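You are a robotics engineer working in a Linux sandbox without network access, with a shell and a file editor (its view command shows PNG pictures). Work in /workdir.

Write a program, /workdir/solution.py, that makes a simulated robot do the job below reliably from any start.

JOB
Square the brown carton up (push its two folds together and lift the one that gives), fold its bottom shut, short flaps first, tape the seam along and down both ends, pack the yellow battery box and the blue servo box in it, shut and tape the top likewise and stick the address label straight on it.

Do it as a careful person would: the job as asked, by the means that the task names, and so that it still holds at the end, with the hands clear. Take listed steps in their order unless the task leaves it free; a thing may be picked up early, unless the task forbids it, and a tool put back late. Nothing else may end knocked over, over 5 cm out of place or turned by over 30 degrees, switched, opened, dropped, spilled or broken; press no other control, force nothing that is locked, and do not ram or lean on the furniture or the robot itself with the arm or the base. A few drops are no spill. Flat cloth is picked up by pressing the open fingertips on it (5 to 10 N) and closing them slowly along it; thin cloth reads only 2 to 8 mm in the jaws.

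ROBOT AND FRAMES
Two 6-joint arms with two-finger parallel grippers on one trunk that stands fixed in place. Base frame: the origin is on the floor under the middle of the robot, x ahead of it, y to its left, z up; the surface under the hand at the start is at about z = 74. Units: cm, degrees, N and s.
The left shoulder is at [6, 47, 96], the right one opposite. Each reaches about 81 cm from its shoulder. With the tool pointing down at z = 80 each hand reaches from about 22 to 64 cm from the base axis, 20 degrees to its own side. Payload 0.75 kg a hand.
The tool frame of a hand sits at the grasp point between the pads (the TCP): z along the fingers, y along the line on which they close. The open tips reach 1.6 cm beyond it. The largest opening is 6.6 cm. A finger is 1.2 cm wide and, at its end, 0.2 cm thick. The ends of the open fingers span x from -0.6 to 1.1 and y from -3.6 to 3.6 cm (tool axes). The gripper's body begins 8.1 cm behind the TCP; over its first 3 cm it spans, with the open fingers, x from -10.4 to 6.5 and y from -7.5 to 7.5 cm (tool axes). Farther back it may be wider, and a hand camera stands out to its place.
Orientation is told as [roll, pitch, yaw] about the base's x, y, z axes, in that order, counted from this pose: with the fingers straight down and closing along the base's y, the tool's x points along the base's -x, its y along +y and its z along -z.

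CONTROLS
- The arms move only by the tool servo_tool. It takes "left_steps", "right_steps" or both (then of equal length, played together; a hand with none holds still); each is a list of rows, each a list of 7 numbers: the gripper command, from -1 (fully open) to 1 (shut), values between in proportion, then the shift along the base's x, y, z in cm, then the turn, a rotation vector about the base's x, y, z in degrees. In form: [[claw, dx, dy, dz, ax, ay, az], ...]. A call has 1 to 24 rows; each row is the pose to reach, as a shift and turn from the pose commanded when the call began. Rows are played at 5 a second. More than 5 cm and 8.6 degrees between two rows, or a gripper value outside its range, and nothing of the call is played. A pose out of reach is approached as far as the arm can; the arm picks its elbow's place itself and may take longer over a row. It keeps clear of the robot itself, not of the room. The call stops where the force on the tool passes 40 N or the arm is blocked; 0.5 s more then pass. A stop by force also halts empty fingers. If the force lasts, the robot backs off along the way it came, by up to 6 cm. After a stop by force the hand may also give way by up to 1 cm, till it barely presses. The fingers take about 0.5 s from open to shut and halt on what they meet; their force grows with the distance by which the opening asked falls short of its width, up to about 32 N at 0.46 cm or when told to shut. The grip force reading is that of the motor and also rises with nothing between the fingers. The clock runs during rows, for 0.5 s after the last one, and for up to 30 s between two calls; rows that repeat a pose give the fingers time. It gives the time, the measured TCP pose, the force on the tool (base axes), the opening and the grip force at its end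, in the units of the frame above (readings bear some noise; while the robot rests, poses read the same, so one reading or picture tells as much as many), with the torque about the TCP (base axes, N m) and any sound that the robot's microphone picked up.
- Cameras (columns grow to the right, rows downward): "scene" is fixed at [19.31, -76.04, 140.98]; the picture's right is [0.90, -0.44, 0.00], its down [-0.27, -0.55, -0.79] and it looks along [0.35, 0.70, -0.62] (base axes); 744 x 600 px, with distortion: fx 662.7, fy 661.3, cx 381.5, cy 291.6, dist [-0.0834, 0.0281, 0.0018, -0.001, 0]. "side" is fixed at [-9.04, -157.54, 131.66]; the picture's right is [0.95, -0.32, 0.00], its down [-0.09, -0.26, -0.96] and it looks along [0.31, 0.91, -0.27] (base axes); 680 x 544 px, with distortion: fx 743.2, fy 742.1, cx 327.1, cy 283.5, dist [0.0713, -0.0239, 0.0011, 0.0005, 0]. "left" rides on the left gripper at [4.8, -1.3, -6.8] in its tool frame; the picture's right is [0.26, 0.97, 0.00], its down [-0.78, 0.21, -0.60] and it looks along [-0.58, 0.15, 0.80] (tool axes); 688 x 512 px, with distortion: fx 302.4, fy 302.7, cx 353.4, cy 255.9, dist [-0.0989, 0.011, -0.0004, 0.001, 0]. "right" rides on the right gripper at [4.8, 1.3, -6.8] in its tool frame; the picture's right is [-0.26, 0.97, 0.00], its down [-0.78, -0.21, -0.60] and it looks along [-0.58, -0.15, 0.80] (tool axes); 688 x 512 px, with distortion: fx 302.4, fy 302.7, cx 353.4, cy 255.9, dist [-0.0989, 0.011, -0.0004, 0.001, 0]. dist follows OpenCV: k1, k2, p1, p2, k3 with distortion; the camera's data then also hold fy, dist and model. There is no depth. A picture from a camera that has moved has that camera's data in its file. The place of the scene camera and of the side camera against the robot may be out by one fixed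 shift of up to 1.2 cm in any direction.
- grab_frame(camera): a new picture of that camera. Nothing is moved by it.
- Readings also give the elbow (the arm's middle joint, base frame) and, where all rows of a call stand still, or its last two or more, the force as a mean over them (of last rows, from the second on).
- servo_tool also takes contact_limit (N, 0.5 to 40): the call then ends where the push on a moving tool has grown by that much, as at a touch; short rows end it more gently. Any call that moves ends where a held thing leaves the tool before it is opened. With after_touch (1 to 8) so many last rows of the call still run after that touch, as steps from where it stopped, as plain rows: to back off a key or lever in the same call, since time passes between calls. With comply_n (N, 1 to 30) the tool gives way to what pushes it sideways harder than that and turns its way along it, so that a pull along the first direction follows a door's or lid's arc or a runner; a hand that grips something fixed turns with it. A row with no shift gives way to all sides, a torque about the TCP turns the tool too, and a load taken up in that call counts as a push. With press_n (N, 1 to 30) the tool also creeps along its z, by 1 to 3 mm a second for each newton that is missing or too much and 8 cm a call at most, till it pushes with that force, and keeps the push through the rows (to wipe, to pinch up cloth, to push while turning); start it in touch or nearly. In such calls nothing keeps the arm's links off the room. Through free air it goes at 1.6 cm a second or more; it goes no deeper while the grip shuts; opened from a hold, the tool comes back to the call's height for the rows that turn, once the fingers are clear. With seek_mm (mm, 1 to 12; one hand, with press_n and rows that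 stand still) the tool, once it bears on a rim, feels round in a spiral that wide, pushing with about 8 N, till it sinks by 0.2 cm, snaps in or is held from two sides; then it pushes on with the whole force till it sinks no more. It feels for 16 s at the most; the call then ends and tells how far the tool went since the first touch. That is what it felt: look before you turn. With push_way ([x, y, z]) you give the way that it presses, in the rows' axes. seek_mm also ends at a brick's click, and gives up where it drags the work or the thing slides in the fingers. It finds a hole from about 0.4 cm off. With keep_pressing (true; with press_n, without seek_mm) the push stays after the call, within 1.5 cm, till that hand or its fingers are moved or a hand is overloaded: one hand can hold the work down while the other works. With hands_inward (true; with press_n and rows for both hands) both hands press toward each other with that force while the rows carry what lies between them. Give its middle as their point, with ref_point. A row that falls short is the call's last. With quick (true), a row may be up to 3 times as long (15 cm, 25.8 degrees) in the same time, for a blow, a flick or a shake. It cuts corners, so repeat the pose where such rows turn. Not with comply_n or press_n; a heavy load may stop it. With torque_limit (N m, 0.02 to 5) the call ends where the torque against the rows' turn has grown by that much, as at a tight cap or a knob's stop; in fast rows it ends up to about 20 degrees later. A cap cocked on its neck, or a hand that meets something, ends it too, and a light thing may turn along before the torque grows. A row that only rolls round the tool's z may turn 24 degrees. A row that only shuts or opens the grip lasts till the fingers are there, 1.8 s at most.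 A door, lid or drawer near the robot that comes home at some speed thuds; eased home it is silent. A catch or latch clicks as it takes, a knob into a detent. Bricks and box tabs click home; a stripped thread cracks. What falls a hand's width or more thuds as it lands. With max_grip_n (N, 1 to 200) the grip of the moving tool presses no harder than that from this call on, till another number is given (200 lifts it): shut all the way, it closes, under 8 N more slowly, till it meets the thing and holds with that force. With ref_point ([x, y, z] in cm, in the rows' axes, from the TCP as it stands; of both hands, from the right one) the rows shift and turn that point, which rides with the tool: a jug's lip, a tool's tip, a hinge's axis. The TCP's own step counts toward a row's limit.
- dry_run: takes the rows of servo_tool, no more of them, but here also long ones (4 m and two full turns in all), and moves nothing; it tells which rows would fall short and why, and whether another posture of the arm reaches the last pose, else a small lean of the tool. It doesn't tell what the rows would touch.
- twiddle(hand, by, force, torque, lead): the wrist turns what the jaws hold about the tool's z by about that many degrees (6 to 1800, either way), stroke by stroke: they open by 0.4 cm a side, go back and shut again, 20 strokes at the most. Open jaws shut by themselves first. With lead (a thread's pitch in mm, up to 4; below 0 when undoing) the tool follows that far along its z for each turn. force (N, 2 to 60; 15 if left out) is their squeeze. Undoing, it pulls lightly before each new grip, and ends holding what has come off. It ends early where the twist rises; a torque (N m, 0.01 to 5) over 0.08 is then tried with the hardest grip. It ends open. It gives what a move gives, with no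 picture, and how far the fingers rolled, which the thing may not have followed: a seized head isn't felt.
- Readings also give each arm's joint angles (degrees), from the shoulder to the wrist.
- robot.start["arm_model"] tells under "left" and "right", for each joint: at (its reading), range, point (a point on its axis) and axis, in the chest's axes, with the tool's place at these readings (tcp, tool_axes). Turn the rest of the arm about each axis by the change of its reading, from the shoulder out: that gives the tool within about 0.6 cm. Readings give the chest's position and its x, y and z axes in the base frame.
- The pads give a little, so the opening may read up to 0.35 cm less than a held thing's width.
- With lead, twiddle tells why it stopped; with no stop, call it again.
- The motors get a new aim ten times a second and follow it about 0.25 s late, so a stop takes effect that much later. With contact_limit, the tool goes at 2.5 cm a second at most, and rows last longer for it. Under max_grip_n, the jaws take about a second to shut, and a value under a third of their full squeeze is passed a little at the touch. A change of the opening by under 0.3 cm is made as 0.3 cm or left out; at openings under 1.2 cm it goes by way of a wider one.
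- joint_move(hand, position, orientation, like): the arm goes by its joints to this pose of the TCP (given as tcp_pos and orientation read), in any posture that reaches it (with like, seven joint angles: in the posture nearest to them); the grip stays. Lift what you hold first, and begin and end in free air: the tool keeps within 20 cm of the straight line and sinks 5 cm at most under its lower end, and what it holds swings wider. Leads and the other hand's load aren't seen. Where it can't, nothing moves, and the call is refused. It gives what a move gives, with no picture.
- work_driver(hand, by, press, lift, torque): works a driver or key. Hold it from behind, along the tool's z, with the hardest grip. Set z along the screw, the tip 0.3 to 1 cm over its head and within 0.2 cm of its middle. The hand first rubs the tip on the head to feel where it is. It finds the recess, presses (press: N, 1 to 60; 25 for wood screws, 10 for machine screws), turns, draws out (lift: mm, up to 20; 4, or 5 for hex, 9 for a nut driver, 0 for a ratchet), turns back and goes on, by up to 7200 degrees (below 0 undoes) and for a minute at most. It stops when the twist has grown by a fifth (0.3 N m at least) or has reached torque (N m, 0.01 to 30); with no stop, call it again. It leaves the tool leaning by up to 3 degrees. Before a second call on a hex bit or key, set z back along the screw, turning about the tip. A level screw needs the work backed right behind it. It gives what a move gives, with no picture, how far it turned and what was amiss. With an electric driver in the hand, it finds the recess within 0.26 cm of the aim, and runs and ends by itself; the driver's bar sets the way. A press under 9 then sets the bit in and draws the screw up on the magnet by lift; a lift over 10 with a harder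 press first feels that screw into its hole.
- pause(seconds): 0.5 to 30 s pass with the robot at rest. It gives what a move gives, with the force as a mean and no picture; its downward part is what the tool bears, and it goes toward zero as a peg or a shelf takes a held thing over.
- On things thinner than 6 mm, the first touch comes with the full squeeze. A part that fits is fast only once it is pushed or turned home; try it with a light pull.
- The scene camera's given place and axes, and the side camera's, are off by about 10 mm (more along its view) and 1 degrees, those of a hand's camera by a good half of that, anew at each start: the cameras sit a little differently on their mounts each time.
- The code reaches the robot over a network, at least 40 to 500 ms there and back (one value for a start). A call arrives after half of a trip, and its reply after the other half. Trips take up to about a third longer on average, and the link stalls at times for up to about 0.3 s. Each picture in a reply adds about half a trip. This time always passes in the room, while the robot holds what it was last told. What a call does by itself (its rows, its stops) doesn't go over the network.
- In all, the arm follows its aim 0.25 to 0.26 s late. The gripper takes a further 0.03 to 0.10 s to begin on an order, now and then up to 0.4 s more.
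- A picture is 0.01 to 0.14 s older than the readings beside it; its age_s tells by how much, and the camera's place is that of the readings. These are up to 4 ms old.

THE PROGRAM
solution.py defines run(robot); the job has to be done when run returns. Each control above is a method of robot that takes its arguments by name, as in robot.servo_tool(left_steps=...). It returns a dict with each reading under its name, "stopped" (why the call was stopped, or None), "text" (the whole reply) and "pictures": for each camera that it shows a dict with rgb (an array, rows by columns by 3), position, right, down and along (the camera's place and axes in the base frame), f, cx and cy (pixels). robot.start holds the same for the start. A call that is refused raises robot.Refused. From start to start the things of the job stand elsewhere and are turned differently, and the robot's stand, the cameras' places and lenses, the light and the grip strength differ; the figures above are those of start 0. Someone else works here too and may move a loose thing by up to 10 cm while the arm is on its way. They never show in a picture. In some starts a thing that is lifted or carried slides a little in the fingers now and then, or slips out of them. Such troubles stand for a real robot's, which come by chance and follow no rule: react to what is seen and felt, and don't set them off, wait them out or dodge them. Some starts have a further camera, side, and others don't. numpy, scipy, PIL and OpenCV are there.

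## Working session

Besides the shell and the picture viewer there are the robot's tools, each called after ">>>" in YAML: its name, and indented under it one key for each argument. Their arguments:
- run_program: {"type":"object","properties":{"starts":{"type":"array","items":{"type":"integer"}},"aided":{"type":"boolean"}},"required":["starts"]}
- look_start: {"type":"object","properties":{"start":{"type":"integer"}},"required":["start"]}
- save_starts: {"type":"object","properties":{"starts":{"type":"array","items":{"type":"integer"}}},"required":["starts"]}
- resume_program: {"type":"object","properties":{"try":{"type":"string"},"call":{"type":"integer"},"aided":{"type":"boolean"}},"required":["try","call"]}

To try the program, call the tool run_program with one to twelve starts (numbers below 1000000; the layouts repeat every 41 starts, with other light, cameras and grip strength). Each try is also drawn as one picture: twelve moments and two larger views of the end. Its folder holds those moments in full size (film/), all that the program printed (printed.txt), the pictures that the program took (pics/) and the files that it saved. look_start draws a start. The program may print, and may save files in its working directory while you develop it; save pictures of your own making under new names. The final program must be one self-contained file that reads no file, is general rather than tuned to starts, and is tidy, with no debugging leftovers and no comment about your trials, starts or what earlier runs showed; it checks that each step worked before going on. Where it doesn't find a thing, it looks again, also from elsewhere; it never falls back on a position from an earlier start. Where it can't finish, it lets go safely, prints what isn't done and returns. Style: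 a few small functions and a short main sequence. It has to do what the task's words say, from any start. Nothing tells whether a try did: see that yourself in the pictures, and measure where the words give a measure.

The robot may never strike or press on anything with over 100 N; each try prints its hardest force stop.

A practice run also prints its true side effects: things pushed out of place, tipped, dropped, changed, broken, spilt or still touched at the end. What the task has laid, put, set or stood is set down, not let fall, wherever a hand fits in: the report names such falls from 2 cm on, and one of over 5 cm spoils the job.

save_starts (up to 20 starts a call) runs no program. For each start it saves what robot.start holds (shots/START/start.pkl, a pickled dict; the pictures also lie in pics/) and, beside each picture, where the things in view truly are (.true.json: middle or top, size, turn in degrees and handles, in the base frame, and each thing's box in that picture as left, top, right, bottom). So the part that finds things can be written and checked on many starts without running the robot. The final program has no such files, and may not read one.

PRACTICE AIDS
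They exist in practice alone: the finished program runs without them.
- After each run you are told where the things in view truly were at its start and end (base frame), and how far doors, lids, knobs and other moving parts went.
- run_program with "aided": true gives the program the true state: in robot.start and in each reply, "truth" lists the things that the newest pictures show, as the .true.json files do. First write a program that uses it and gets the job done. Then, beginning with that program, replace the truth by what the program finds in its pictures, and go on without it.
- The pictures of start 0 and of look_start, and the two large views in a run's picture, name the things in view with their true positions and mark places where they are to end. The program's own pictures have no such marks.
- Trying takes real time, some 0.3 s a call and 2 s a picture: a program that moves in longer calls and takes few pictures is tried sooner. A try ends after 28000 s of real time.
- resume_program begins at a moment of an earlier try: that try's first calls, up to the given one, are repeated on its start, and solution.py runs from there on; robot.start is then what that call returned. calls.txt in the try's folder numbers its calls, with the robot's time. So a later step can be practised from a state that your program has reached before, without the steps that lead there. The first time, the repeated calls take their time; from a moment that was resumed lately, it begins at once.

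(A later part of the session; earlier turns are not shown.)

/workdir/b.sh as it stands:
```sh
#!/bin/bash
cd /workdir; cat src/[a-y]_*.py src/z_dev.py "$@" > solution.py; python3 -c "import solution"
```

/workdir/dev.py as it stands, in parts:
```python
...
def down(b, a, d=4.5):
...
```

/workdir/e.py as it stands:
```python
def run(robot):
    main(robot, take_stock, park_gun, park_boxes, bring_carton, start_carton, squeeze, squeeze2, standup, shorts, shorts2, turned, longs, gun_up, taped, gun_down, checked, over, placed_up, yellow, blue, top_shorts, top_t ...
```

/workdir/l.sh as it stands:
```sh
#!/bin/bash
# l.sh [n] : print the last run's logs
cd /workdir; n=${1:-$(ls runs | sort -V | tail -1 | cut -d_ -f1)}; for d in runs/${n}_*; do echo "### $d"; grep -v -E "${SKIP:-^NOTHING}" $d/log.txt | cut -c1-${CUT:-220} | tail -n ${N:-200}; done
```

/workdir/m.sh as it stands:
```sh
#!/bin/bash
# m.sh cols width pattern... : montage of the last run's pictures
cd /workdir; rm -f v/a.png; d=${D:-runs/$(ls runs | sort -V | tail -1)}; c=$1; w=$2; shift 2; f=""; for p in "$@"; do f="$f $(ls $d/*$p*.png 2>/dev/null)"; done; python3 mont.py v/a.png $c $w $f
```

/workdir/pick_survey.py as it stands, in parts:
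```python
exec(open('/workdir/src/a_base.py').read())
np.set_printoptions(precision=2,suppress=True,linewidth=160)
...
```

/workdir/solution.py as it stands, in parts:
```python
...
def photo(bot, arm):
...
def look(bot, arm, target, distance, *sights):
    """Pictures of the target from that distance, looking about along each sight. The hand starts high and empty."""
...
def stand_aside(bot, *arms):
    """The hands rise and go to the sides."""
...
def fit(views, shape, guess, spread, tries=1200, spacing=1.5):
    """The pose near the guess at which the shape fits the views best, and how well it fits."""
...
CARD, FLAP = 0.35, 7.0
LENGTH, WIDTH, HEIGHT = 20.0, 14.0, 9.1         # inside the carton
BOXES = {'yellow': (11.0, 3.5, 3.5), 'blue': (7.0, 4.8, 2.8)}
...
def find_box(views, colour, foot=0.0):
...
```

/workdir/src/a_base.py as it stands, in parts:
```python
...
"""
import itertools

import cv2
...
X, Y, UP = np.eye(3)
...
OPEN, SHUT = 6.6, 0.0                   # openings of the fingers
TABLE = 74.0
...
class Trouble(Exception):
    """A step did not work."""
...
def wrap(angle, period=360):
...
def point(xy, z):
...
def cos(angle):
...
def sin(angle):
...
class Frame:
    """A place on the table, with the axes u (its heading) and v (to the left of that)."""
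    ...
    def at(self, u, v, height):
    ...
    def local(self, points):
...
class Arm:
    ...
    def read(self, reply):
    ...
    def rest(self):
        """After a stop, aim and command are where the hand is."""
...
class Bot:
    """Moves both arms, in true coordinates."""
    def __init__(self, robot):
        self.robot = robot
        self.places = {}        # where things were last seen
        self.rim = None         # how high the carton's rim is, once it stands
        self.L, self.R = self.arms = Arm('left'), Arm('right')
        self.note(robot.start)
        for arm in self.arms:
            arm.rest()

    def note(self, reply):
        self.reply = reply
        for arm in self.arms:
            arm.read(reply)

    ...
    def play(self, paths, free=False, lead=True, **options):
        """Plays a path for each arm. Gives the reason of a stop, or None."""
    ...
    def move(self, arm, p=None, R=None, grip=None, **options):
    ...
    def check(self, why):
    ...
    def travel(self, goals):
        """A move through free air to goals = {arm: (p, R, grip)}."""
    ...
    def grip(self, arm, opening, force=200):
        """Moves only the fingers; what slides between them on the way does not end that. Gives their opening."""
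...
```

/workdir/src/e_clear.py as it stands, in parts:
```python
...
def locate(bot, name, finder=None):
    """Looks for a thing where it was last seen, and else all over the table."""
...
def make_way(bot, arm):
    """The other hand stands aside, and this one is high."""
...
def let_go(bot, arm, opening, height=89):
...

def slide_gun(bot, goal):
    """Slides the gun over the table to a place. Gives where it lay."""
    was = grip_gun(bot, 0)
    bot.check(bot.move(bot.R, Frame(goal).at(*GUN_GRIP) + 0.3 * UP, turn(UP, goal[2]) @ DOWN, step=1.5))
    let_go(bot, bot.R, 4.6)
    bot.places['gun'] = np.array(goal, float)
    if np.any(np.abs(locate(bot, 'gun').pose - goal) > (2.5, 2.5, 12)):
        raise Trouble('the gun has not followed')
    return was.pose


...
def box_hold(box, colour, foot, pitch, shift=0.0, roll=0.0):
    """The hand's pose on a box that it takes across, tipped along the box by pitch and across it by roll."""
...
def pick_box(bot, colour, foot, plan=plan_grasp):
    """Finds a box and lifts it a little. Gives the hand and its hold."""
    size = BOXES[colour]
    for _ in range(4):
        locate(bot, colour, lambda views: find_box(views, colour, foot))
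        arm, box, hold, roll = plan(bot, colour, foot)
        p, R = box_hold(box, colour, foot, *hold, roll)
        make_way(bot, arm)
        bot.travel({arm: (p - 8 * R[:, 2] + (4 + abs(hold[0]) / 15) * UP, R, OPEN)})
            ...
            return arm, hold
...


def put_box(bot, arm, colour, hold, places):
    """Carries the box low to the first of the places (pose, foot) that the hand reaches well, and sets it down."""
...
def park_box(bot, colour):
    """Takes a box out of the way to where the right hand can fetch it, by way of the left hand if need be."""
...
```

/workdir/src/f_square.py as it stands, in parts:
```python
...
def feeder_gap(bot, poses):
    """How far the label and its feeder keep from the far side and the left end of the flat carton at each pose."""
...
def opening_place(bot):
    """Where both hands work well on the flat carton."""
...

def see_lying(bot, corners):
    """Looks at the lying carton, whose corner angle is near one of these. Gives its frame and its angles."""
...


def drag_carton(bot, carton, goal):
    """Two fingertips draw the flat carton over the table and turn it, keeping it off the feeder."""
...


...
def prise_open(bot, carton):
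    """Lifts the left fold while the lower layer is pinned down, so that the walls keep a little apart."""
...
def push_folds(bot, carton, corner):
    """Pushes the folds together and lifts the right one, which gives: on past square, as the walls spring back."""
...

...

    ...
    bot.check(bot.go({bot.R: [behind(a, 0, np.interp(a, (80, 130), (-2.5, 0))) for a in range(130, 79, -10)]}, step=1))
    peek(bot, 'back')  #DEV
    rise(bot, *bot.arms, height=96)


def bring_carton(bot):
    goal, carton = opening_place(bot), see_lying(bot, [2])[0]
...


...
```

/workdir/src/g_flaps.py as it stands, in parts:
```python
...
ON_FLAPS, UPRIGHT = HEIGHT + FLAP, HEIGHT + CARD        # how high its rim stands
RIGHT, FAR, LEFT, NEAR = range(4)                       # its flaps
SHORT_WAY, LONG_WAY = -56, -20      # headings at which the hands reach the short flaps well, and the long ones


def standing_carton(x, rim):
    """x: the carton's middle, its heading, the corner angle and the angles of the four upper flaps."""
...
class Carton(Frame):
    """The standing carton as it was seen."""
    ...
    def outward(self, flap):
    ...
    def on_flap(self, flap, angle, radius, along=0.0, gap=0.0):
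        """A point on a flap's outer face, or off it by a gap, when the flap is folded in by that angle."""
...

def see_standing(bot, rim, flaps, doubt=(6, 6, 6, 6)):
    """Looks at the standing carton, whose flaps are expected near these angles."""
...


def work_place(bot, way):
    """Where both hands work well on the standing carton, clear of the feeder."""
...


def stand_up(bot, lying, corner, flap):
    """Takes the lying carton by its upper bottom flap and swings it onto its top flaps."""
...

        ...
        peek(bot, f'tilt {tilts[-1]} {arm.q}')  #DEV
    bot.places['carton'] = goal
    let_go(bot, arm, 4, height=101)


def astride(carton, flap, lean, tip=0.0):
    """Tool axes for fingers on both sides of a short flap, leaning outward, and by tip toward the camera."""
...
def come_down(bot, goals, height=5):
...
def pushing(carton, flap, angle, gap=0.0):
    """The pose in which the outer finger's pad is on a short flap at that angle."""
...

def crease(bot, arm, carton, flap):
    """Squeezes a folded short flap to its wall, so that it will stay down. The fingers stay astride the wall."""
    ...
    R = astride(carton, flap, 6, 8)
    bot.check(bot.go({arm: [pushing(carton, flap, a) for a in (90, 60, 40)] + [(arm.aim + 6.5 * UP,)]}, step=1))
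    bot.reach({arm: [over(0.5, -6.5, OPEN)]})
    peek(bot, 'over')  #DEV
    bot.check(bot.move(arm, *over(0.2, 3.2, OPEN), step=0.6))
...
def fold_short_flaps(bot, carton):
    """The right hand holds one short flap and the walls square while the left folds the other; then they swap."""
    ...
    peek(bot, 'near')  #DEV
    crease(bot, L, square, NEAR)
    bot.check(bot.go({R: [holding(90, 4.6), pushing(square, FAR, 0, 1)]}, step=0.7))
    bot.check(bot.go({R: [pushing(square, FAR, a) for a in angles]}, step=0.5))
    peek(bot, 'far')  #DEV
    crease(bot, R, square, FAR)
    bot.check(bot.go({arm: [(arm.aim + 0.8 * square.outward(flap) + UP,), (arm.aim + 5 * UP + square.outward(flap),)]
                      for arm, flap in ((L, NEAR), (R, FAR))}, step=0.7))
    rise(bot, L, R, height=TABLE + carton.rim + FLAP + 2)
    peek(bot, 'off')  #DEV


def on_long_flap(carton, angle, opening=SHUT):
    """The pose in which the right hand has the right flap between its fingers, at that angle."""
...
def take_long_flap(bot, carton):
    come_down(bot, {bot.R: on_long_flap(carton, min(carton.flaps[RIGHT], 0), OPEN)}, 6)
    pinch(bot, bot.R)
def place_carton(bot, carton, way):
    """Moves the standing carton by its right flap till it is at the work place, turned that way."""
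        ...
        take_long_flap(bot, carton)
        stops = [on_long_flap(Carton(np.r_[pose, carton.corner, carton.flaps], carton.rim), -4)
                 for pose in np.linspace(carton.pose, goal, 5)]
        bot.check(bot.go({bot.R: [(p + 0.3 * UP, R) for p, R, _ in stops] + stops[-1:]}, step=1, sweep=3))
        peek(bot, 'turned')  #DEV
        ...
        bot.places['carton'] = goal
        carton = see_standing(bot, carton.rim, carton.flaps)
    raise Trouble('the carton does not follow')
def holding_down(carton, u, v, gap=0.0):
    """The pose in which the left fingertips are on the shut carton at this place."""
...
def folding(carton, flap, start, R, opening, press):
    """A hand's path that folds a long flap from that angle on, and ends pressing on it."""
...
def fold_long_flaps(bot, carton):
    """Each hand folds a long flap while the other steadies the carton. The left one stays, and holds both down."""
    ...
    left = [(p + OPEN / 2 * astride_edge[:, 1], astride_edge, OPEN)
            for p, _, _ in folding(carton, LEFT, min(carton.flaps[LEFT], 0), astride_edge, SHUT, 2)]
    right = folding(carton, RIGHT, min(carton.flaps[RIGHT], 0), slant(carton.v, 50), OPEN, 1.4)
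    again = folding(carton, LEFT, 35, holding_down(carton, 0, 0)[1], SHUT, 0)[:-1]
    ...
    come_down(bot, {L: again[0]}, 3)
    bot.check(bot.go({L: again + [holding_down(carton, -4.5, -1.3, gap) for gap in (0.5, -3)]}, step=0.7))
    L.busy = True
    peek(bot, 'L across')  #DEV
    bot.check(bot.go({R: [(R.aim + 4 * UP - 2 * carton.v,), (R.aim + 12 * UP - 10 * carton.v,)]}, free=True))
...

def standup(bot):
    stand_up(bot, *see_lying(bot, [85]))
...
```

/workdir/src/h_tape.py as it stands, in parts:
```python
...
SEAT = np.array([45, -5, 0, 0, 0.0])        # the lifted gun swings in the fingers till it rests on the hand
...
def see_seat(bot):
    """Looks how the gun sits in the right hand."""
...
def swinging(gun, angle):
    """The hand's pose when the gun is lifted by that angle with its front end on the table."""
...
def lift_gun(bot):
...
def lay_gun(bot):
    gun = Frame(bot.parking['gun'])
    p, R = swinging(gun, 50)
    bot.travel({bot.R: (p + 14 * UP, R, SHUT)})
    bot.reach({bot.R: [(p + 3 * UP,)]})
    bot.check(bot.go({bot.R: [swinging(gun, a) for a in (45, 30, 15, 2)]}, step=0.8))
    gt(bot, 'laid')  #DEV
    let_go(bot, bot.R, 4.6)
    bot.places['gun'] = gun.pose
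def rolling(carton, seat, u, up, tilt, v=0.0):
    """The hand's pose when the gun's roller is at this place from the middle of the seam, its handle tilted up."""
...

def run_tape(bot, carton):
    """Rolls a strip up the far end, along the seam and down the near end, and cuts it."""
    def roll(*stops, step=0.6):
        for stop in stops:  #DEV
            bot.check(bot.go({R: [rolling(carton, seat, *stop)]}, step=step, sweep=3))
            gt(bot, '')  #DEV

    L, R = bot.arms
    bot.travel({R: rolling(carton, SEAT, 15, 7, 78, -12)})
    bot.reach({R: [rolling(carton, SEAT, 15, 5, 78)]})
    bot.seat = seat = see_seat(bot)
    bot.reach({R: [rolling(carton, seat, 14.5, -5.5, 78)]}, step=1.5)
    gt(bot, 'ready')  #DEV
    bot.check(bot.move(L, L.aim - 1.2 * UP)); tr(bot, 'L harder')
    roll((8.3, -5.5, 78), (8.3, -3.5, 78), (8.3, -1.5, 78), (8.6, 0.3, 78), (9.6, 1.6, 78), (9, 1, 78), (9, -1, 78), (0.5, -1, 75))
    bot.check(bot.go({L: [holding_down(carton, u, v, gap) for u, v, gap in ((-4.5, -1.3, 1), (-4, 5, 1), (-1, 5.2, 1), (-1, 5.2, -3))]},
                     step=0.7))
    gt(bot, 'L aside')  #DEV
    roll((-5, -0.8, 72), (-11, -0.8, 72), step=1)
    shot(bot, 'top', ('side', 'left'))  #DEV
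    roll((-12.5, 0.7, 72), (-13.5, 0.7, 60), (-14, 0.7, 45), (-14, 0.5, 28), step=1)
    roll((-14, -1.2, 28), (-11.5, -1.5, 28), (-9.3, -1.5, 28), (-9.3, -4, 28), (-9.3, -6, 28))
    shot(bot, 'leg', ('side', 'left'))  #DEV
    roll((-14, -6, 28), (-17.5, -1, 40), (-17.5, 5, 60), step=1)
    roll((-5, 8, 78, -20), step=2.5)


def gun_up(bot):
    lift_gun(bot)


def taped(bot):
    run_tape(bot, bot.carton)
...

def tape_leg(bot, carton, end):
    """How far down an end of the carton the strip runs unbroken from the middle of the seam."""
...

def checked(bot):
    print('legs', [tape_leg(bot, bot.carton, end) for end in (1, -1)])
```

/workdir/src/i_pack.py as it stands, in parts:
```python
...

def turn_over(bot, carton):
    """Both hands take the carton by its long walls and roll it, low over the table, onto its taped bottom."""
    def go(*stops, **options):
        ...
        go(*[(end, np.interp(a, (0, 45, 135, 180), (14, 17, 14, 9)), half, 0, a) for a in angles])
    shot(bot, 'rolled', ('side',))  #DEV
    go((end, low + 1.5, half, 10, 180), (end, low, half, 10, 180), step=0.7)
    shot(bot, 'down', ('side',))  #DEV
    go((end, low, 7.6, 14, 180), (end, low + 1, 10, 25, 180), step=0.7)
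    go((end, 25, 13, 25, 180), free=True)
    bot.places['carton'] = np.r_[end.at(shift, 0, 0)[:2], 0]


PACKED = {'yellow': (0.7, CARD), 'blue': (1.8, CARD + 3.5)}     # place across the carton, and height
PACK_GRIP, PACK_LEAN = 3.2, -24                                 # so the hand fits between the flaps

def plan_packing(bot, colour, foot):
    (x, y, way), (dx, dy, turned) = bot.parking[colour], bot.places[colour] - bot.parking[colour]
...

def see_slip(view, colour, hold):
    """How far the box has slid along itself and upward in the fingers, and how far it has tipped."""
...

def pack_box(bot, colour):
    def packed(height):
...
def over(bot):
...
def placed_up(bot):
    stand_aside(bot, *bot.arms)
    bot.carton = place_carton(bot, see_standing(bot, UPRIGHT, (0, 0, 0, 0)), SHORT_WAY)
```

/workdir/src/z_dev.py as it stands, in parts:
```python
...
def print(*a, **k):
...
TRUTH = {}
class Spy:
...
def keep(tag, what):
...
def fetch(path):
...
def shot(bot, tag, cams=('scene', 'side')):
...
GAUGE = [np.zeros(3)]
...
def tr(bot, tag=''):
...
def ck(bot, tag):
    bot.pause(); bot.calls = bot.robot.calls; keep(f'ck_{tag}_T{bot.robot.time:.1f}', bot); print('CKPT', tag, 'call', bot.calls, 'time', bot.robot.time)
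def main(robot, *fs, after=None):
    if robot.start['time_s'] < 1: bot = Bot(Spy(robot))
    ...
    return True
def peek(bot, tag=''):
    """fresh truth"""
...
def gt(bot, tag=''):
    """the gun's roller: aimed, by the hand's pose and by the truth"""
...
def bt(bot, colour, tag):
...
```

```bash
cd /workdir
cp -r src old/src_w11a
python3 - <<'E'
def sub(f, *pairs):
    s=open('src/'+f).read()
    for a,b in pairs:
        assert a in s, (f, a[:60])
        s=s.replace(a,b)
    open('src/'+f,'w').write(s)
def cut(f, a, b, new):
    s=open('src/'+f).read(); i=s.index(a); j=len(s) if b is None else s.index(b,i)
    open('src/'+f,'w').write((s[:i]+new+s[j:]).rstrip('\n')+'\n')

sub('a_base.py',
("""        self.rim = None         # how high the carton's rim is, once it stands
""","""        self.parking = {}       # where things are kept out of the way
        self.rim = None         # how high the carton's rim is, once it stands
        self.flaps = np.zeros(4)    # how far its upper flaps are folded in
"""),
("""        for _ in range(4):
            why = self.play({arm: [(arm.aim, arm.aim_R, opening)] * 6}""","""        for _ in range(10):
            why = self.play({arm: [(arm.aim, arm.aim_R, opening)] * 6}"""))

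# ---- squaring
cut('f_square.py','def bring_carton',None,'''def square_up(bot):
    goal = opening_place(bot)
    for _ in range(7):
        carton, corner, _ = see_lying(bot)
        if corner > 66:
            return
        if corner > 5:
            push_folds(bot, carton, corner)
        elif np.all(np.abs(carton.pose - goal) < (2, 2.5, 7)) and feeder_gap(bot, [carton.pose])[0] > 1.5:
            prise_open(bot, carton)
        else:
            drag_carton(bot, carton, goal)
    raise Trouble('the carton stays flat')
''')
cut('f_square.py','def see_lying','def drag_carton','''def see_lying(bot):
    """Looks at the lying carton. Gives its frame, its corner angle and the angle of its upper bottom flap."""
    guess, rise = Frame(bot.places['carton']), bot.corner
    make_way(bot, bot.R)
    views = look(bot, bot.R, guess.at(7 * cos(rise), 0, 7 * sin(rise)), 30 + 4 * sin(rise),
                 0.2 * guess.v - (0.6 + rise / 130) * guess.u - UP, 0.6 * guess.v - UP)
    for reach in (2, 5):
        fits = [fit(views, lying_carton, (*guess.pose, a, flap), (reach, reach, 2 * reach, 2 + a / 15, 2 - flap / 4),
                    1500 * reach) for a, flap in ((2, 0), (2, -30), (10, -30), (30, -30), (55, -30), (82, -30))]
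        print('   fits', *[f'{x[3:]} {s:.2f}' for x, s in fits])  #DEV
        x, score = max(fits, key=lambda f: f[1])
        print('   lying', x)  #DEV
        tr(bot, 'seen')  #DEV
        if score > 0.6:
            bot.places['carton'], bot.corner = x[:3], x[3]
            return Frame(x[:3]), x[3], x[4]
    return locate(bot, 'carton'), 2, 0


''')
sub('f_square.py',("guess, rise = Frame(bot.places['carton']), bot.corner","guess, corner = Frame(bot.places['carton']), bot.corner"),
("7 * cos(rise), 0, 7 * sin(rise)), 30 + 4 * sin(rise)","7 * cos(corner), 0, 7 * sin(corner)), 30 + 4 * sin(corner)"),("rise / 130","corner / 130"),
("""    peek(bot, 'back')  #DEV
""","""    peek(bot, 'back')  #DEV
    bot.corner = 85
"""))
sub('a_base.py',("""        self.rim = None  ""","""        self.corner = 2         # the angle between the carton's walls
        self.rim = None  """))

# ---- flaps
cut('g_flaps.py','def see_standing','def work_place','''def see_standing(bot):
    """Looks at the standing carton, and tries each flap at other angles than the expected one too."""
    def shape(x):
        return standing_carton(x, bot.rim)

    make_way(bot, bot.R)
    views, frame = [], Frame(bot.places['carton'])
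    for reach, sights in ((1.5, [(-0.5, 0.5), (0.5, 0.6)]), (5, [(0, 1)])):
        views += look(bot, bot.R, frame.at(0, 0, bot.rim), 29, *[a * frame.u + b * frame.v - UP for a, b in sights])
        x, score = fit(views, shape, np.r_[frame.pose, 90, bot.flaps], (reach, reach, 3 * reach, 3, 6, 6, 6, 6),
                       int(2000 * reach))
        for flap, angle in itertools.product(np.eye(8)[4:], (-10, 25, 60, 95)):
            if abs(angle - x @ flap) > 17:
                other = fit(views, shape, x + (angle - x @ flap) * flap, np.repeat((0.2, 1), 4) + 8 * flap, 200)
                if other[1] > score: print('      other', flap.argmax() - 4, other[0][4:], round(other[1], 3), 'was', x[4:], round(score, 3))  #DEV
                x, score = other if other[1] > score + 0.01 else (x, score)
        print('   standing', x, round(score, 2))  #DEV
        tr(bot, 'seen')  #DEV
        if score > 0.6:
            bot.places['carton'], bot.flaps = x[:3], x[4:].copy()
            return Carton(x, bot.rim)
    raise Trouble('the carton is not to be seen')


''')
sub('g_flaps.py',
("def stand_up(bot, lying, corner, flap):","def swing_up(bot, lying, corner, flap):"),
("""    bot.places['carton'] = goal
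    let_go(bot, arm, 4, height=101)
""","""    bot.places['carton'], bot.rim, bot.flaps = goal, ON_FLAPS, np.array([0.0, 0, -15, 0])
    let_go(bot, arm, 4, height=101)


def stand_up(bot):
    if bot.rim is None:
        swing_up(bot, *see_lying(bot))
"""),
("""    bot.check(bot.go({arm: [pushing(carton, flap, a) for a in (90, 60, 40)] + [(arm.aim + 6.5 * UP,)]}, step=1))
    bot.reach({arm: [over(0.5, -6.5, OPEN)]})
""","""    bot.reach({arm: [over(0.5, -6.5, OPEN)]})
"""),
("""def crease(bot, arm, carton, flap):""","""def easing_off(carton, flap):
    """A hand's path back from a short flap that it has pushed in."""
    return [pushing(carton, flap, a) for a in (90, 60, 40)] + [(pushing(carton, flap, 130)[0] + 6.5 * UP,)]


def crease(bot, arm, carton, flap):"""),
("""    crease(bot, L, square, NEAR)
""","""    bot.check(bot.go({L: easing_off(square, NEAR)}, step=1))
    crease(bot, L, square, NEAR)
"""),
("""    crease(bot, R, square, FAR)
    bot.check(bot.go({arm: [(arm.aim + 0.8 * square.outward(flap) + UP,), (arm.aim + 5 * UP + square.outward(flap),)]
                      for arm, flap in ((L, NEAR), (R, FAR))}, step=0.7))
    rise(bot, L, R, height=TABLE + carton.rim + FLAP + 2)
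    peek(bot, 'off')  #DEV
""","""    bot.check(bot.go({R: easing_off(square, FAR)}, step=1))
    crease(bot, R, square, FAR)
    leave_short_flaps(bot, square, {L: NEAR, R: FAR})


def leave_short_flaps(bot, carton, hands):
    bot.check(bot.go({arm: [(arm.aim + 0.8 * carton.outward(flap) + UP,), (arm.aim + 5 * UP + carton.outward(flap),)]
                      for arm, flap in hands.items()}, step=0.7))
    rise(bot, *hands, height=TABLE + carton.rim + FLAP + 2)
    bot.flaps[list(hands.values())] = 98
    peek(bot, 'off')  #DEV


def refold_short_flap(bot, arm, carton, flap):
    """One hand alone folds a short flap that has not stayed down."""
    angle = carton.flaps[flap]
    make_way(bot, arm)
    if angle < 45:
        come_down(bot, {arm: pushing(carton, flap, angle, 1.5)}, 6)
        bot.check(bot.go({arm: [pushing(carton, flap, a) for a in np.arange(angle, 131, 10)]}, step=0.5))
        bot.check(bot.go({arm: easing_off(carton, flap)}, step=1))
    else:
        bot.travel({arm: (carton.on_flap(flap, 0, FLAP + 4), astride(carton, flap, 6, 8), OPEN)})
    crease(bot, arm, carton, flap)
    leave_short_flaps(bot, carton, {arm: flap})
"""),
("on_long_flap(carton, min(carton.flaps[RIGHT], 0), OPEN)","on_long_flap(carton, carton.flaps[RIGHT], OPEN)"),
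("carton.corner, carton.flaps], carton.rim), -4)\n","carton.corner, carton.flaps], carton.rim),\n                              carton.flaps[RIGHT] - 3)\n"),
("carton = see_standing(bot, carton.rim, carton.flaps)","carton = see_standing(bot)"),
("folding(carton, LEFT, min(carton.flaps[LEFT], 0), astride_edge","folding(carton, LEFT, carton.flaps[LEFT], astride_edge"),
("folding(carton, RIGHT, min(carton.flaps[RIGHT], 0), slant","folding(carton, RIGHT, carton.flaps[RIGHT], slant"),
("""    L.busy = True
""","""    L.busy, bot.flaps[[RIGHT, LEFT]] = True, 90
"""))
cut('g_flaps.py','def standup(bot)',None,'''def shut_short_flaps(bot):
    carton = see_standing(bot)
    for _ in range(4):
        angles = carton.flaps[[FAR, NEAR]]
        if angles.min() > 85:
            return
        carton = place_carton(bot, carton, SHORT_WAY)
        if angles.max() < 30:
            fold_short_flaps(bot, carton)
        else:
            refold_short_flap(bot, (bot.R, bot.L)[angles.argmin()], carton, (FAR, NEAR)[angles.argmin()])
        carton = see_standing(bot)
    raise Trouble('the short flaps do not stay down')


def shut_long_flaps(bot):
    """Gives the carton with its long flaps shut and held down by the left hand."""
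    carton = see_standing(bot)
    if carton.flaps[[RIGHT, LEFT]].min() > 78:
        come_down(bot, {bot.L: holding_down(carton, *HOLD, 1.5)})
        bot.check(bot.move(bot.L, *holding_down(carton, *HOLD, -HOLD_DEPTH), step=0.7))
        bot.L.busy = True
    else:
        fold_long_flaps(bot, place_carton(bot, carton, LONG_WAY))
    carton = see_standing(bot)
    if carton.flaps[[RIGHT, LEFT]].min() < 75:
        raise Trouble('the long flaps are not down')
    return carton
''')
sub('g_flaps.py',("[holding_down(carton, -4.5, -1.3, gap) for gap in (0.5, -3)]","[holding_down(carton, *HOLD, gap) for gap in (0.5, -HOLD_DEPTH)]"),
("""and the long ones
""","""and the long ones
HOLD, HOLD_DEPTH = (-4.5, -1.3), 4.0    # where the left hand holds the long flaps down, and how far its arm is bent
"""))

# ---- tape
cut('h_tape.py','def run_tape','def tape_leg','''def run_tape(bot, carton):
    """Rolls a strip up the far end, along the seam and down the near end, and cuts it."""
    def roll(*stops, step=0.6):
        bot.check(bot.go({R: [rolling(carton, seat, *stop) for stop in stops]}, step=step, sweep=3))
        gt(bot, '')  #DEV

    L, R = bot.arms
    bot.travel({R: rolling(carton, SEAT, 15, 7, 78, -12)})
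    bot.reach({R: [rolling(carton, SEAT, 15, 5, 78)]})
    seat = see_seat(bot)
    bot.seat, bot.carton = seat, carton  #DEV
    bot.reach({R: [rolling(carton, seat, 14.5, -5.7, 78)]}, step=1.5)
    for u in (8.3, 7.7, 7.1):
        roll((u, -5.7, 78))
        bot.heard = ''
        roll((u, -3, 78))
        if 'rip' in bot.heard:
            break
    roll((u, -1.5, 78), (u + 0.3, 0.3, 78), (9.6, 1.6, 78))
    roll((9, 1, 78), (9, -1, 78), (0.5, -1, 75))
    aside = (*HOLD, 1), (-4, 5, 1), (-1, 5.2, 1), (-1, 5.2, -3)
    bot.check(bot.go({L: [holding_down(carton, *stop) for stop in aside]}, step=0.7))
    roll((-5, -0.8, 72), (-11, -0.8, 72), step=1)
    roll((-12.5, 0.7, 72), (-13.5, 0.7, 60), (-14, 0.7, 45), (-14, 0.5, 28), step=1)
    roll((-14, -1.2, 28), (-11.5, -1.5, 28), (-9.3, -1.5, 28))
    roll((-9.3, -4.8, 28))
    shot(bot, 'leg', ('scene',))  #DEV
    roll((-14, -4.8, 28), (-17.5, -1, 40), (-17.5, 5, 60), step=1)
    roll((-5, 8, 78, -20), step=2.5)


''')
cut('h_tape.py','def checked',None,'''def shut_and_tape(bot):
    carton = shut_long_flaps(bot)
    try:
        lift_gun(bot)
        run_tape(bot, carton)
    finally:
        if 1.6 < bot.R.width < 2.7:
            lay_gun(bot)
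    withdraw(bot, bot.L)
    carton = see_standing(bot)
    legs = [tape_leg(bot, carton, end) for end in (1, -1)]
    print('   legs', legs)  #DEV
    if min(legs) < 3.5 or carton.flaps[[RIGHT, LEFT]].min() < 78:
        raise Trouble('the tape does not go all the way')
''')
sub('h_tape.py',("""    p, R = swinging(gun, 50)
    bot.travel""","""    p, R = swinging(gun, 50)
    rise(bot, bot.R, height=min(bot.R.p[2] + 8, 100))
    bot.travel"""),("    gt(bot, 'laid')  #DEV\n",""))
sub('a_base.py',("""        self.reply = reply
""","""        self.reply = reply
        self.heard += ' '.join(line for line in reply['text'].splitlines() if line.startswith('heard'))
"""),("""        self.L, self.R = self.arms""","""        self.heard = ''
        self.L, self.R = self.arms"""))
sub('e_clear.py',("def slide_gun(",'''def withdraw(bot, arm):
    """The hand lets go of whatever it touches and rises, even if something is in its way at first."""
    arm.rest()
    arm.busy, height = False, TABLE + (bot.rim or 12) + FLAP + 2
    if arm.p[2] < height:
        bot.move(arm, grip=min(arm.width + 1.5, OPEN) if arm.width > 0.1 else SHUT, max_grip_n=200)
        bot.move(arm, arm.aim - 4 * arm.aim_R[:, 2] + UP, step=0.8, free=True)
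        rise(bot, arm, height=height)


def slide_gun('''))

# ---- turn over, pack
sub('i_pack.py',("def turn_over(bot, carton):","def roll_over(bot, carton):"),
("""    bot.places['carton'] = np.r_[end.at(shift, 0, 0)[:2], 0]
""","""    stand_aside(bot, *bot.arms)


def turn_over(bot):
    if bot.rim == ON_FLAPS:
        roll_over(bot, see_standing(bot))
    place_carton(bot, see_standing(bot), SHORT_WAY)
"""),
("""    shot(bot, 'rolled', ('side',))  #DEV
""","""    bot.places['carton'], bot.rim, bot.flaps = np.r_[end.at(shift, 0, 0)[:2], 0], UPRIGHT, np.zeros(4)
"""),("""    shot(bot, 'down', ('side',))  #DEV
""",""))
cut('i_pack.py','def plan_packing','def see_slip','''def lies_ready(bot, colour):
    dx, dy, turned = bot.places[colour] - bot.parking[colour]
    return np.hypot(dx, dy) < 3 and abs(wrap(turned, 180)) < 25


def plan_packing(bot, colour, foot):
    if not lies_ready(bot, colour):
        raise Trouble(f'the {colour} box has been moved')
    (x, y, way), wanted = bot.places[colour], bot.parking[colour][2]
    return bot.R, Frame((x, y, wanted + wrap(way - wanted, 180))), (PACK_LEAN, PACK_GRIP - PACKED[colour][0]), 0


''')
cut('i_pack.py','def pack_box',None,'''def lower_box(bot, carton, colour, hold):
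    """Carries the box in the right hand over the flaps and sets it down in the carton."""
    def packed(height):
        return box_hold(Frame(np.r_[carton.at(0, v, 0)[:2], carton.pose[2] + 90]), colour, height, *hold)

    arm, (v, foot) = bot.R, PACKED[colour]
    p, R = packed(18.5)
    bot.check(bot.go({arm: [(point(arm.aim + 0.1 * (p - arm.aim), p[2]),), (p, R)]}, free=True))
    view = photo(bot, arm)
    keep('carry', [view])  #DEV
    along, up, tipped = see_slip(view, colour, hold)
    if arm.width < BOXES[colour][1] - 0.6 or abs(along) > 0.8 or abs(tipped) > 15:
        raise Trouble(f'the {colour} box has slipped')
    bot.reach({arm: [packed(17.5)]})
    for height in (10, foot + 2, foot):
        bot.check(bot.move(arm, *packed(height - up), step=0.8))
        if arm.p[2] - arm.aim[2] > 0.8:
            raise Trouble(f'something is in the way of the {colour} box')
    bot.carton = carton; bt(bot, colour, 'down')  #DEV
    bot.grip(arm, BOXES[colour][1] + 1.4)
    bot.check(bot.move(arm, *packed(17), step=1.2, free=True))


def is_packed(bot, carton, colour):
    foot = PACKED[colour][1]
    make_way(bot, bot.R)
    pose = find_box(look(bot, bot.R, carton.at(0, 0, foot + 3), 28 - foot), colour, foot)
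    print('   packed at', None if pose is None else carton.local(point(pose, 0)), pose)  #DEV
    return pose is not None and np.all(np.abs(carton.local(point(pose, 0))[:2]) < (LENGTH / 2, WIDTH / 2))


def pack_box(bot, colour):
    carton = see_standing(bot)
    if is_packed(bot, carton, colour):
        return
    if not lies_ready(bot, colour):
        park_box(bot, colour)
    arm, hold = pick_box(bot, colour, 0.0, plan_packing)
    start = arm.aim, arm.aim_R
    try:
        lower_box(bot, carton, colour, hold)
    except Trouble:
        if abs(arm.width - BOXES[colour][1]) < 0.6:
            rise(bot, arm, height=95)
            bot.check(bot.go({arm: [(point(start[0], 95), start[1]), start]}, free=True))
            put_box(bot, arm, colour, hold, [(plan_packing(bot, colour, 0)[1].pose, 0.0)])
        raise
    if not is_packed(bot, carton, colour):
        raise Trouble(f'the {colour} box is not in the carton')
''')
open('src/j_label.py','w').write('''

# ---------------------------------------------------------------- the label

def stick_label(bot):
    pass
''')
open('src/k_main.py','w').write('''

# ---------------------------------------------------------------- the job

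def return_gun(bot):
    slide_gun(bot, bot.places['home'])


def clear_hands(bot):
    stand_aside(bot, *bot.arms)


STEPS = [('find the things', take_stock),
         ('move the tape gun aside', park_gun),
         ('move the boxes aside', park_boxes),
         ('square the carton up', square_up),
         ('stand it bottom up', stand_up),
         ("fold the bottom's short flaps", shut_short_flaps),
         ('shut and tape the bottom', shut_and_tape),
         ('turn the carton over', turn_over),
         ('pack the yellow box', lambda bot: pack_box(bot, 'yellow')),
         ('pack the blue box', lambda bot: pack_box(bot, 'blue')),
         ("fold the top's short flaps", shut_short_flaps),
         ('shut and tape the top', shut_and_tape),
         ('stick the label on', stick_label),
         ('put the tape gun back', return_gun),
         ('take the hands away', clear_hands)]


def attempt(bot, step, tries=3):
    """Does a step; where it goes wrong, lets go and begins it again. Tells whether it is done."""
    for _ in range(tries):
        try:
            step(bot)
            return True
        except (Trouble, bot.robot.Refused) as trouble:
            print('trouble:', trouble)
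            failed(bot)  #DEV
            for arm in (bot.R, bot.L):
                with contextlib.suppress(Trouble, bot.robot.Refused):
                    withdraw(bot, arm)
    return False


def run(robot):
    bot = Bot(robot)
    for k, (_, step) in enumerate(STEPS):
        if not attempt(bot, step):
            print('not done:', '; '.join(name for name, _ in STEPS[k:]))
            return
''')
sub('a_base.py',("import itertools\n","import contextlib\nimport itertools\n"))
cut('z_dev.py','def main(robot','def peek','''TRIES = [3]
def failed(bot):
    print('FAILED', [l.split('line ')[-1] for l in traceback.format_exc().split('\\n') if 'line ' in l][1:]); tr(bot); shot(bot, 'fail', ('scene', 'side', 'left', 'right'))
    if TRIES[0] == 0: raise SystemError('stop')
OLD = {'park_boxes': 2, 'bring_carton': 2, 'squeeze2': 3, 'standup': 4, 'shorts2': 5, 'checked': 6, 'placed_up': 7, 'yellow': 8, 'blue': 9}
def main(robot, last=99, tries=3, first=None, extra=()):
    TRIES[0], k0 = tries, 0
    if robot.start['time_s'] < 1: bot = Bot(Spy(robot))
    else:
        import glob
        c = [(abs(float(f.split('_T')[-1][:-3]) - robot.start['time_s']), f) for f in glob.glob('/workdir/runs/*/*_ck_*_T*.pk')]
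        def miss(f): return sum(np.abs(a.q - np.delete(robot.start[a.side + '_joint angles'], 2)).sum() for a in fetch(f)[0].arms)
        path = min([f for d, f in sorted(c)[:6]], key=miss); print('from', path, robot.start['time_s'], miss(path))
        bot, T = fetch(path); TRUTH.update(T); bot.robot = Spy(robot, bot.calls); GAUGE[0] = getattr(bot, 'gauge', np.zeros(3)); bot.reply = robot.start
        tag = path.split('_ck_')[1].split('_T')[0]; k0 = (int(tag) if tag.isdigit() else OLD[tag]) + 1
        for k, v in dict(heard='', corner=2, rim=None, flaps=np.zeros(4)).items(): bot.__dict__.setdefault(k, v)
    if first is not None: k0 = first
    try:
        for k, (name, f) in list(enumerate(STEPS))[k0:last + 1] + [(90 + i, (f.__name__, f)) for i, f in enumerate(extra)]:
            print('==', k, name)
            if not attempt(bot, f, max(tries, 1)): print('NOT DONE', k); return
            ck(bot, k)
    except SystemError: pass
    except Exception: print('CRASH', traceback.format_exc())
''')
open('e.py','w').write('def run(robot):\n    main(robot, last=11, tries=0)\n')
E
./b.sh e.py; grep -h -B1 -A1 heard runs/096_start38/log.txt | head -8; grep -n "def run" solution.py
```

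```text
[458]  aim(8.3 0.0 -5.5) hand(10.7 -0.9 -5.6) true(11.7 -0.3 -5.6) rot(2 1 3) F(13 9 -3) w 2.2 q(20 35 -45) C(-0.1 -0.1) 1 89 -3 91 6
    ![459]  heard: rip
[460]  aim(8.3 0.0 -3.5) hand(10.3 -0.9 -3.7) true(11.6 -0.1 -3.6) rot(3 0 4) F(6 2 -9) w 2.2 q(17 39 -43) C(-0.2 -0.2) 1 89 -3 91 6
    ![461]  heard: rip
[462]  aim(8.3 0.0 -1.5) hand(10.3 -0.9 -1.7) true(11.5 -0.1 -1.7) rot(3 1 4) F(6 1 -10) w 2.2 q(16 43 -41) C(-0.2 -0.2) 1 89 -3 91 6
--
[466]  aim(9.6 0.0 1.6) hand(9.8 -0.2 1.7) true(10.2 0.5 1.6) rot(3 1 1) F(-7 -6 -8) w 2.17 q(17 50 -39) C(-0.2 -0.2) 1 89 -3 91 6
    ![467]  heard: rip
1467:def run_tape(bot, carton):
1773:def run(robot):  File "<stdin>", line 108
    """A hand's path back from a short flap that it has pushed in."""
             ^
SyntaxError: unterminated string literal (detected at line 108)
```

>>> resume_program:
  try: "102_start38"
  call: 709
  aided: true

```text
start 38: the program ran to its end; ended at 1661 s after 112 calls; force stops 0; side effects: parcel front top is still touched; parcel back top is still touched; picture: runs/103_start38/film.png
truly, at the start (base frame, cm): brown carton middle [39.0, 0.8, 74.2], turned -100.0 degrees; yellow battery box middle [49.6, 15.2, 75.7], turned -89.0 degrees; brown carton inside top [35.1, 1.5, 81.3], turned -100.0 degrees; blue servo box middle [59.3, -1.3, 75.4], turned 58.0 degrees; address label middle [58.0, 18.0, 81.5], turned -90.0 degrees; brown carton back wall middle [36.6, -13.0, 75.1], turned to 178.0 degrees (shut 90.0, open 0.0); brown carton back bottom flap middle [28.6, -11.6, 75.1], turned to 0.0 degrees (shut 90.0, open 0.0); brown carton right wall middle [36.0, -16.0, 74.4], turned to 2.0 degrees (shut 90.0, open 0.0); brown carton right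 bottom flap middle [28.4, -14.6, 74.4], turned to -0.0 degrees (shut 90.0, open 0.0); brown carton back top flap middle [44.6, -14.4, 75.1], turned to 0.0 degrees (shut 90.0, open 0.0); brown carton right top flap middle [43.7, -17.3, 74.4], turned to -0.0 degrees (shut 90.0, open 0.0); brown carton front bottom flap middle [31.0, 2.2, 74.2], turned to 0.0 degrees (shut 90.0, open 0.0); brown carton left wall middle [39.5, 3.7, 74.8], turned to 2.0 degrees (shut 90.0, open 0.0); brown carton left bottom flap middle [31.9, 5.1, 74.8], turned to 0.0 degrees (shut 90.0, open 0.0); brown carton front top flap middle [47.0, -0.6, 74.2], turned to 0.0 degrees (shut 90.0, open 0.0); brown carton left top flap middle [47.2, 2.4, 74.8], turned to 0.0 degrees (shut 90.0, open 0.0)
truly, at the end (base frame, cm): brown carton middle [34.8, -19.2, 78.7], turned 160.0 degrees; blue servo box middle [37.3, -10.7, 79.2], turned -110.0 degrees; address label middle [58.0, 18.0, 81.5], turned -90.0 degrees; brown carton right top flap middle [30.8, -9.9, 82.4], turned to 99.0 degrees (shut 90.0, open 0.0); brown carton back top flap middle [38.0, -8.8, 83.4], turned to 88.4 degrees (shut 90.0, open 0.0); brown carton front top flap middle [36.1, -15.8, 83.3], turned to 90.4 degrees (shut 90.0, open 0.0); brown carton right wall middle [27.5, -8.8, 78.7], turned to 87.3 degrees (shut 90.0, open 0.0); brown carton back wall middle [39.2, -5.5, 78.7], turned to 92.7 degrees (shut 90.0, open 0.0); brown carton left top flap middle [43.2, -14.7, 82.7], turned to 93.1 degrees (shut 90.0, open 0.0); brown carton back bottom flap middle [38.0, -8.8, 74.2], turned to 90.0 degrees (shut 90.0, open 0.0); brown carton front bottom flap middle [36.1, -15.8, 74.2], turned to 90.0 degrees (shut 90.0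, open 0.0); brown carton left wall middle [46.6, -15.8, 78.7], turned to 87.3 degrees (shut 90.0, open 0.0); label feeder middle [60.6, 18.0, 77.7], turned -90.0 degrees; carton leaflet middle [75.7, -12.6, 87.3], turned -89.0 degrees
truly, parts that move: brown carton back wall turns from 90 (shut) to 0 (open) degrees: 178 at the start, 92.7 to 178 on the way, 92.7 at the end; brown carton back bottom flap turns from 90 (shut) to 0 (open) degrees: 0 at the start, 0 to 90.5 on the way, 90 at the end; brown carton right wall turns from 90 (shut) to 0 (open) degrees: 2 at the start, 2 to 87.3 on the way, 87.3 at the end; brown carton right bottom flap turns from 90 (shut) to 0 (open) degrees: -0 at the start, -0 to 95.5 on the way, 93.9 at the end; brown carton back top flap turns from 90 (shut) to 0 (open) degrees: 0 at the start, 0 to 90.6 on the way, 88.4 at the end; brown carton right top flap turns from 90 (shut) to 0 (open) degrees: -0 at the start, -0 to 169.2 on the way, 99 at the end; brown carton front bottom flap turns from 90 (shut) to 0 (open) degrees: 0 at the start, 0 to 90.5 on the way, 90 at the end; brown carton left wall turns from 90 (shut) to 0 (open) degrees: 2 at the start, 2 to 87.3 on the way, 87.3 at the end
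```

```bash
cd /workdir && SKIP='seen|grasp|held thing|fits' ./l.sh; ./m.sh 3 480 leg_scene fail_s
```

```text
### runs/103_start38
from /workdir/runs/102_start38/10_ck_blue_T1431.3.pk 1431.3 0.0
== top_shorts
[719] near L(-4.5 0.4 9.1) lag(-0.7 -0.4 -0.9) F(16 -1 3) R(10.0 -0.1 12.6) lag(0.2 0.1 -0.0) F(-1 3 -4) ftf=-1 rtf=106 C(31.8 -15.8 78.9) 123 t90
[723] over L(-9.8 1.4 15.7) lag(0.1 0.0 0.1) F(16 -2 -0) R(10.0 -0.0 12.8) lag(0.2 0.0 -0.2) F(-0 2 -5) ftf=-1 rtf=55 C(32.0 -15.6 78.9) 122 t90
[725] down L(-9.8 1.7 6.8) lag(-0.2 -0.2 -0.7) F(3 -0 7) R(10.0 -0.0 12.9) lag(0.2 0.0 -0.3) F(-1 3 -5) ftf=-1 rtf=118 C(32.0 -15.6 79.0) 122 t90
[728] closed 0.81 L(-9.9 1.7 6.2) lag(-0.0 0.0 -0.1) F(2 -0 -5) R(10.0 0.0 12.9) lag(0.2 -0.0 -0.3) F(1 -4 -2) ftf=-1 rtf=169 C(32.0 -15.5 79.0) 122 t90
[730] astride L(-8.1 1.5 7.9) lag(-0.2 0.0 -1.0) F(-15 2 -1) R(9.9 0.0 12.9) lag(0.2 -0.0 -0.3) F(-1 -4 -2) ftf=-1 ltf=-1 rtf=104 C(32.0 -15.5 79.0) 122 t90
[734] far L(-8.1 1.5 7.9) lag(-0.2 -0.0 -1.0) F(-10 0 2) R(4.8 -0.1 7.8) lag(0.3 0.1 0.3) F(-1 1 7) ftf=-1 ltf=130 rtf=102 C(32.0 -15.3 78.7) 122 t90
[739] over L(-8.1 1.5 7.9) lag(-0.2 -0.0 -1.0) F(-7 1 4) R(9.7 1.3 15.7) lag(-0.0 0.2 0.1) F(-1 10 -0) ftf=-1 ltf=68 rtf=102 C(32.0 -15.4 78.7) 121 t90
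[741] down L(-8.1 1.5 7.9) lag(-0.2 -0.0 -0.9) F(-6 1 2) R(9.9 1.6 6.7) lag(0.1 -0.1 -0.6) F(0 1 6) ftf=-1 ltf=124 rtf=103 C(32.0 -15.4 78.7) 121 t90
[743] closed 0.87 L(-8.1 1.5 7.8) lag(-0.2 -0.0 -0.9) F(-4 0 2) R(10.2 1.4 6.2) lag(-0.2 0.1 -0.1) F(0 -1 5) ftf=-1 ltf=168 rtf=105 C(32.2 -15.9 78.7) 121 t90
[745] astride L(-8.1 1.5 7.8) lag(-0.2 -0.0 -0.9) F(-3 0 1) R(8.4 1.5 7.0) lag(-0.1 0.0 -0.1) F(2 0 -5) ftf=-1 ltf=115 rtf=105 C(32.2 -15.9 78.7) 121 t90
[748] off L(-8.9 1.4 19.6) lag(-0.4 0.1 -1.1) F(-2 1 -4) R(9.3 1.5 18.4) lag(0.0 -0.0 0.0) F(0 0 -4) ftf=-1 ltf=93 rtf=99 C(32.1 -15.8 78.7) 121 t90
   standing [ 37.88 -11.9  -58.42  92.59   0.21  95.78  -0.37 102.01] 1.06
CKPT top_shorts call 760 time 1535.2
== top_turned
[765] turned R(4.6 -6.4 13.3) lag(-0.1 -0.0 0.0) F(-0 -1 4) ftf=-3 ltf=93 rtf=99 C(34.9 -18.8 78.8) 159 t90
   standing [ 36.95 -12.1  -20.38  92.46   0.16  95.63  -0.39 101.88] 1.02
CKPT top_turned call 776 time 1570.4
== top_longs
[785] L folded L(-4.0 5.1 6.9) lag(-0.8 0.1 -1.2) F(-1 4 10) R(0.3 -7.2 13.3) lag(0.0 0.0 0.1) F(1 -1 1) btf=91 ltf=93 rtf=99 C(34.9 -18.9 78.7) 160 t90
[789] R off L(-4.0 5.0 6.9) lag(-0.8 0.1 -1.2) F(-3 5 11) R(0.3 -7.1 18.5) lag(-0.0 -0.0 -0.2) F(2 5 -3) btf=91 ltf=93 rtf=99 C(34.9 -18.9 78.7) 160 t90
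[797] R folds L(-4.0 5.0 6.9) lag(-0.8 0.1 -1.2) F(-4 6 13) R(-4.1 -5.6 14.8) lag(-0.1 0.1 -0.3) F(-2 -11 3) btf=91 ftf=20 ltf=93 rtf=99 C(34.9 -18.9 78.7) 160 t90
[799] R folds L(-4.0 5.0 6.9) lag(-0.8 0.1 -1.2) F(-2 4 12) R(-4.1 -2.9 12.8) lag(-0.1 -0.3 -0.7) F(-3 -9 8) btf=91 ftf=55 ltf=93 rtf=99 C(34.9 -18.9 78.7) 160 t90
[801] R folds L(-4.0 5.0 6.9) lag(-0.8 0.1 -1.2) F(-2 4 12) R(-4.1 -2.2 10.1) lag(-0.1 -0.6 -1.0) F(-1 0 10) btf=91 ftf=90 ltf=93 rtf=99 C(34.9 -18.9 78.7) 160 t90
[803] L off L(-4.7 12.4 17.3) lag(-0.1 -0.0 0.1) F(9 -4 -3) R(-4.1 -2.2 10.1) lag(-0.1 -0.6 -1.0) F(-1 2 12) btf=53 ftf=90 ltf=93 rtf=99 C(34.9 -18.9 78.7) 160 t90
[808] L across L(-3.9 -1.7 9.5) lag(-0.6 0.4 -2.2) F(-5 4 13) R(-4.1 -2.2 10.1) lag(-0.1 -0.5 -1.0) F(-1 3 10) btf=88 ftf=90 ltf=93 rtf=99 C(34.9 -18.9 78.7) 160 t90
[810] L holds L(-3.8 -1.7 9.5) lag(-0.7 0.4 -2.2) F(-5 3 12) R(-4.3 -12.6 21.1) lag(0.1 -0.2 0.0) F(3 6 -1) btf=88 ftf=90 ltf=93 rtf=99 C(34.9 -19.0 78.7) 160 t90
   standing [ 36.89 -12.15 -19.99  92.61  89.6  101.24  90.07 102.61] 1.07
CKPT top_longs call 821 time 1660.6Traceback (most recent call last):
  File "/workdir/mont.py", line 16, in <module>
    mont(sys.argv[4:],sys.argv[1],int(sys.argv[2]),int(sys.argv[3]))
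    ~~~~^^^^^^^^^^^^^^^^^^^^^^^^^^^^^^^^^^^^^^^^^^^^^^^^^^^^^^^^^^^^
  File "/workdir/mont.py", line 14, in mont
    cv2.imwrite(out,np.vstack([np.hstack(ims[i:i+cols]) for i in range(0,len(ims),cols)]))
                    ~~~~~~~~~^^^^^^^^^^^^^^^^^^^^^^^^^^^^^^^^^^^^^^^^^^^^^^^^^^^^^^^^^^^^
    return _nx.concatenate(arrs, 0, dtype=dtype, casting=casting)
           ~~~~~~~~~~~~~~~^^^^^^^^^^^^^^^^^^^^^^^^^^^^^^^^^^^^^^^
ValueError: need at least one array to concatenate
```

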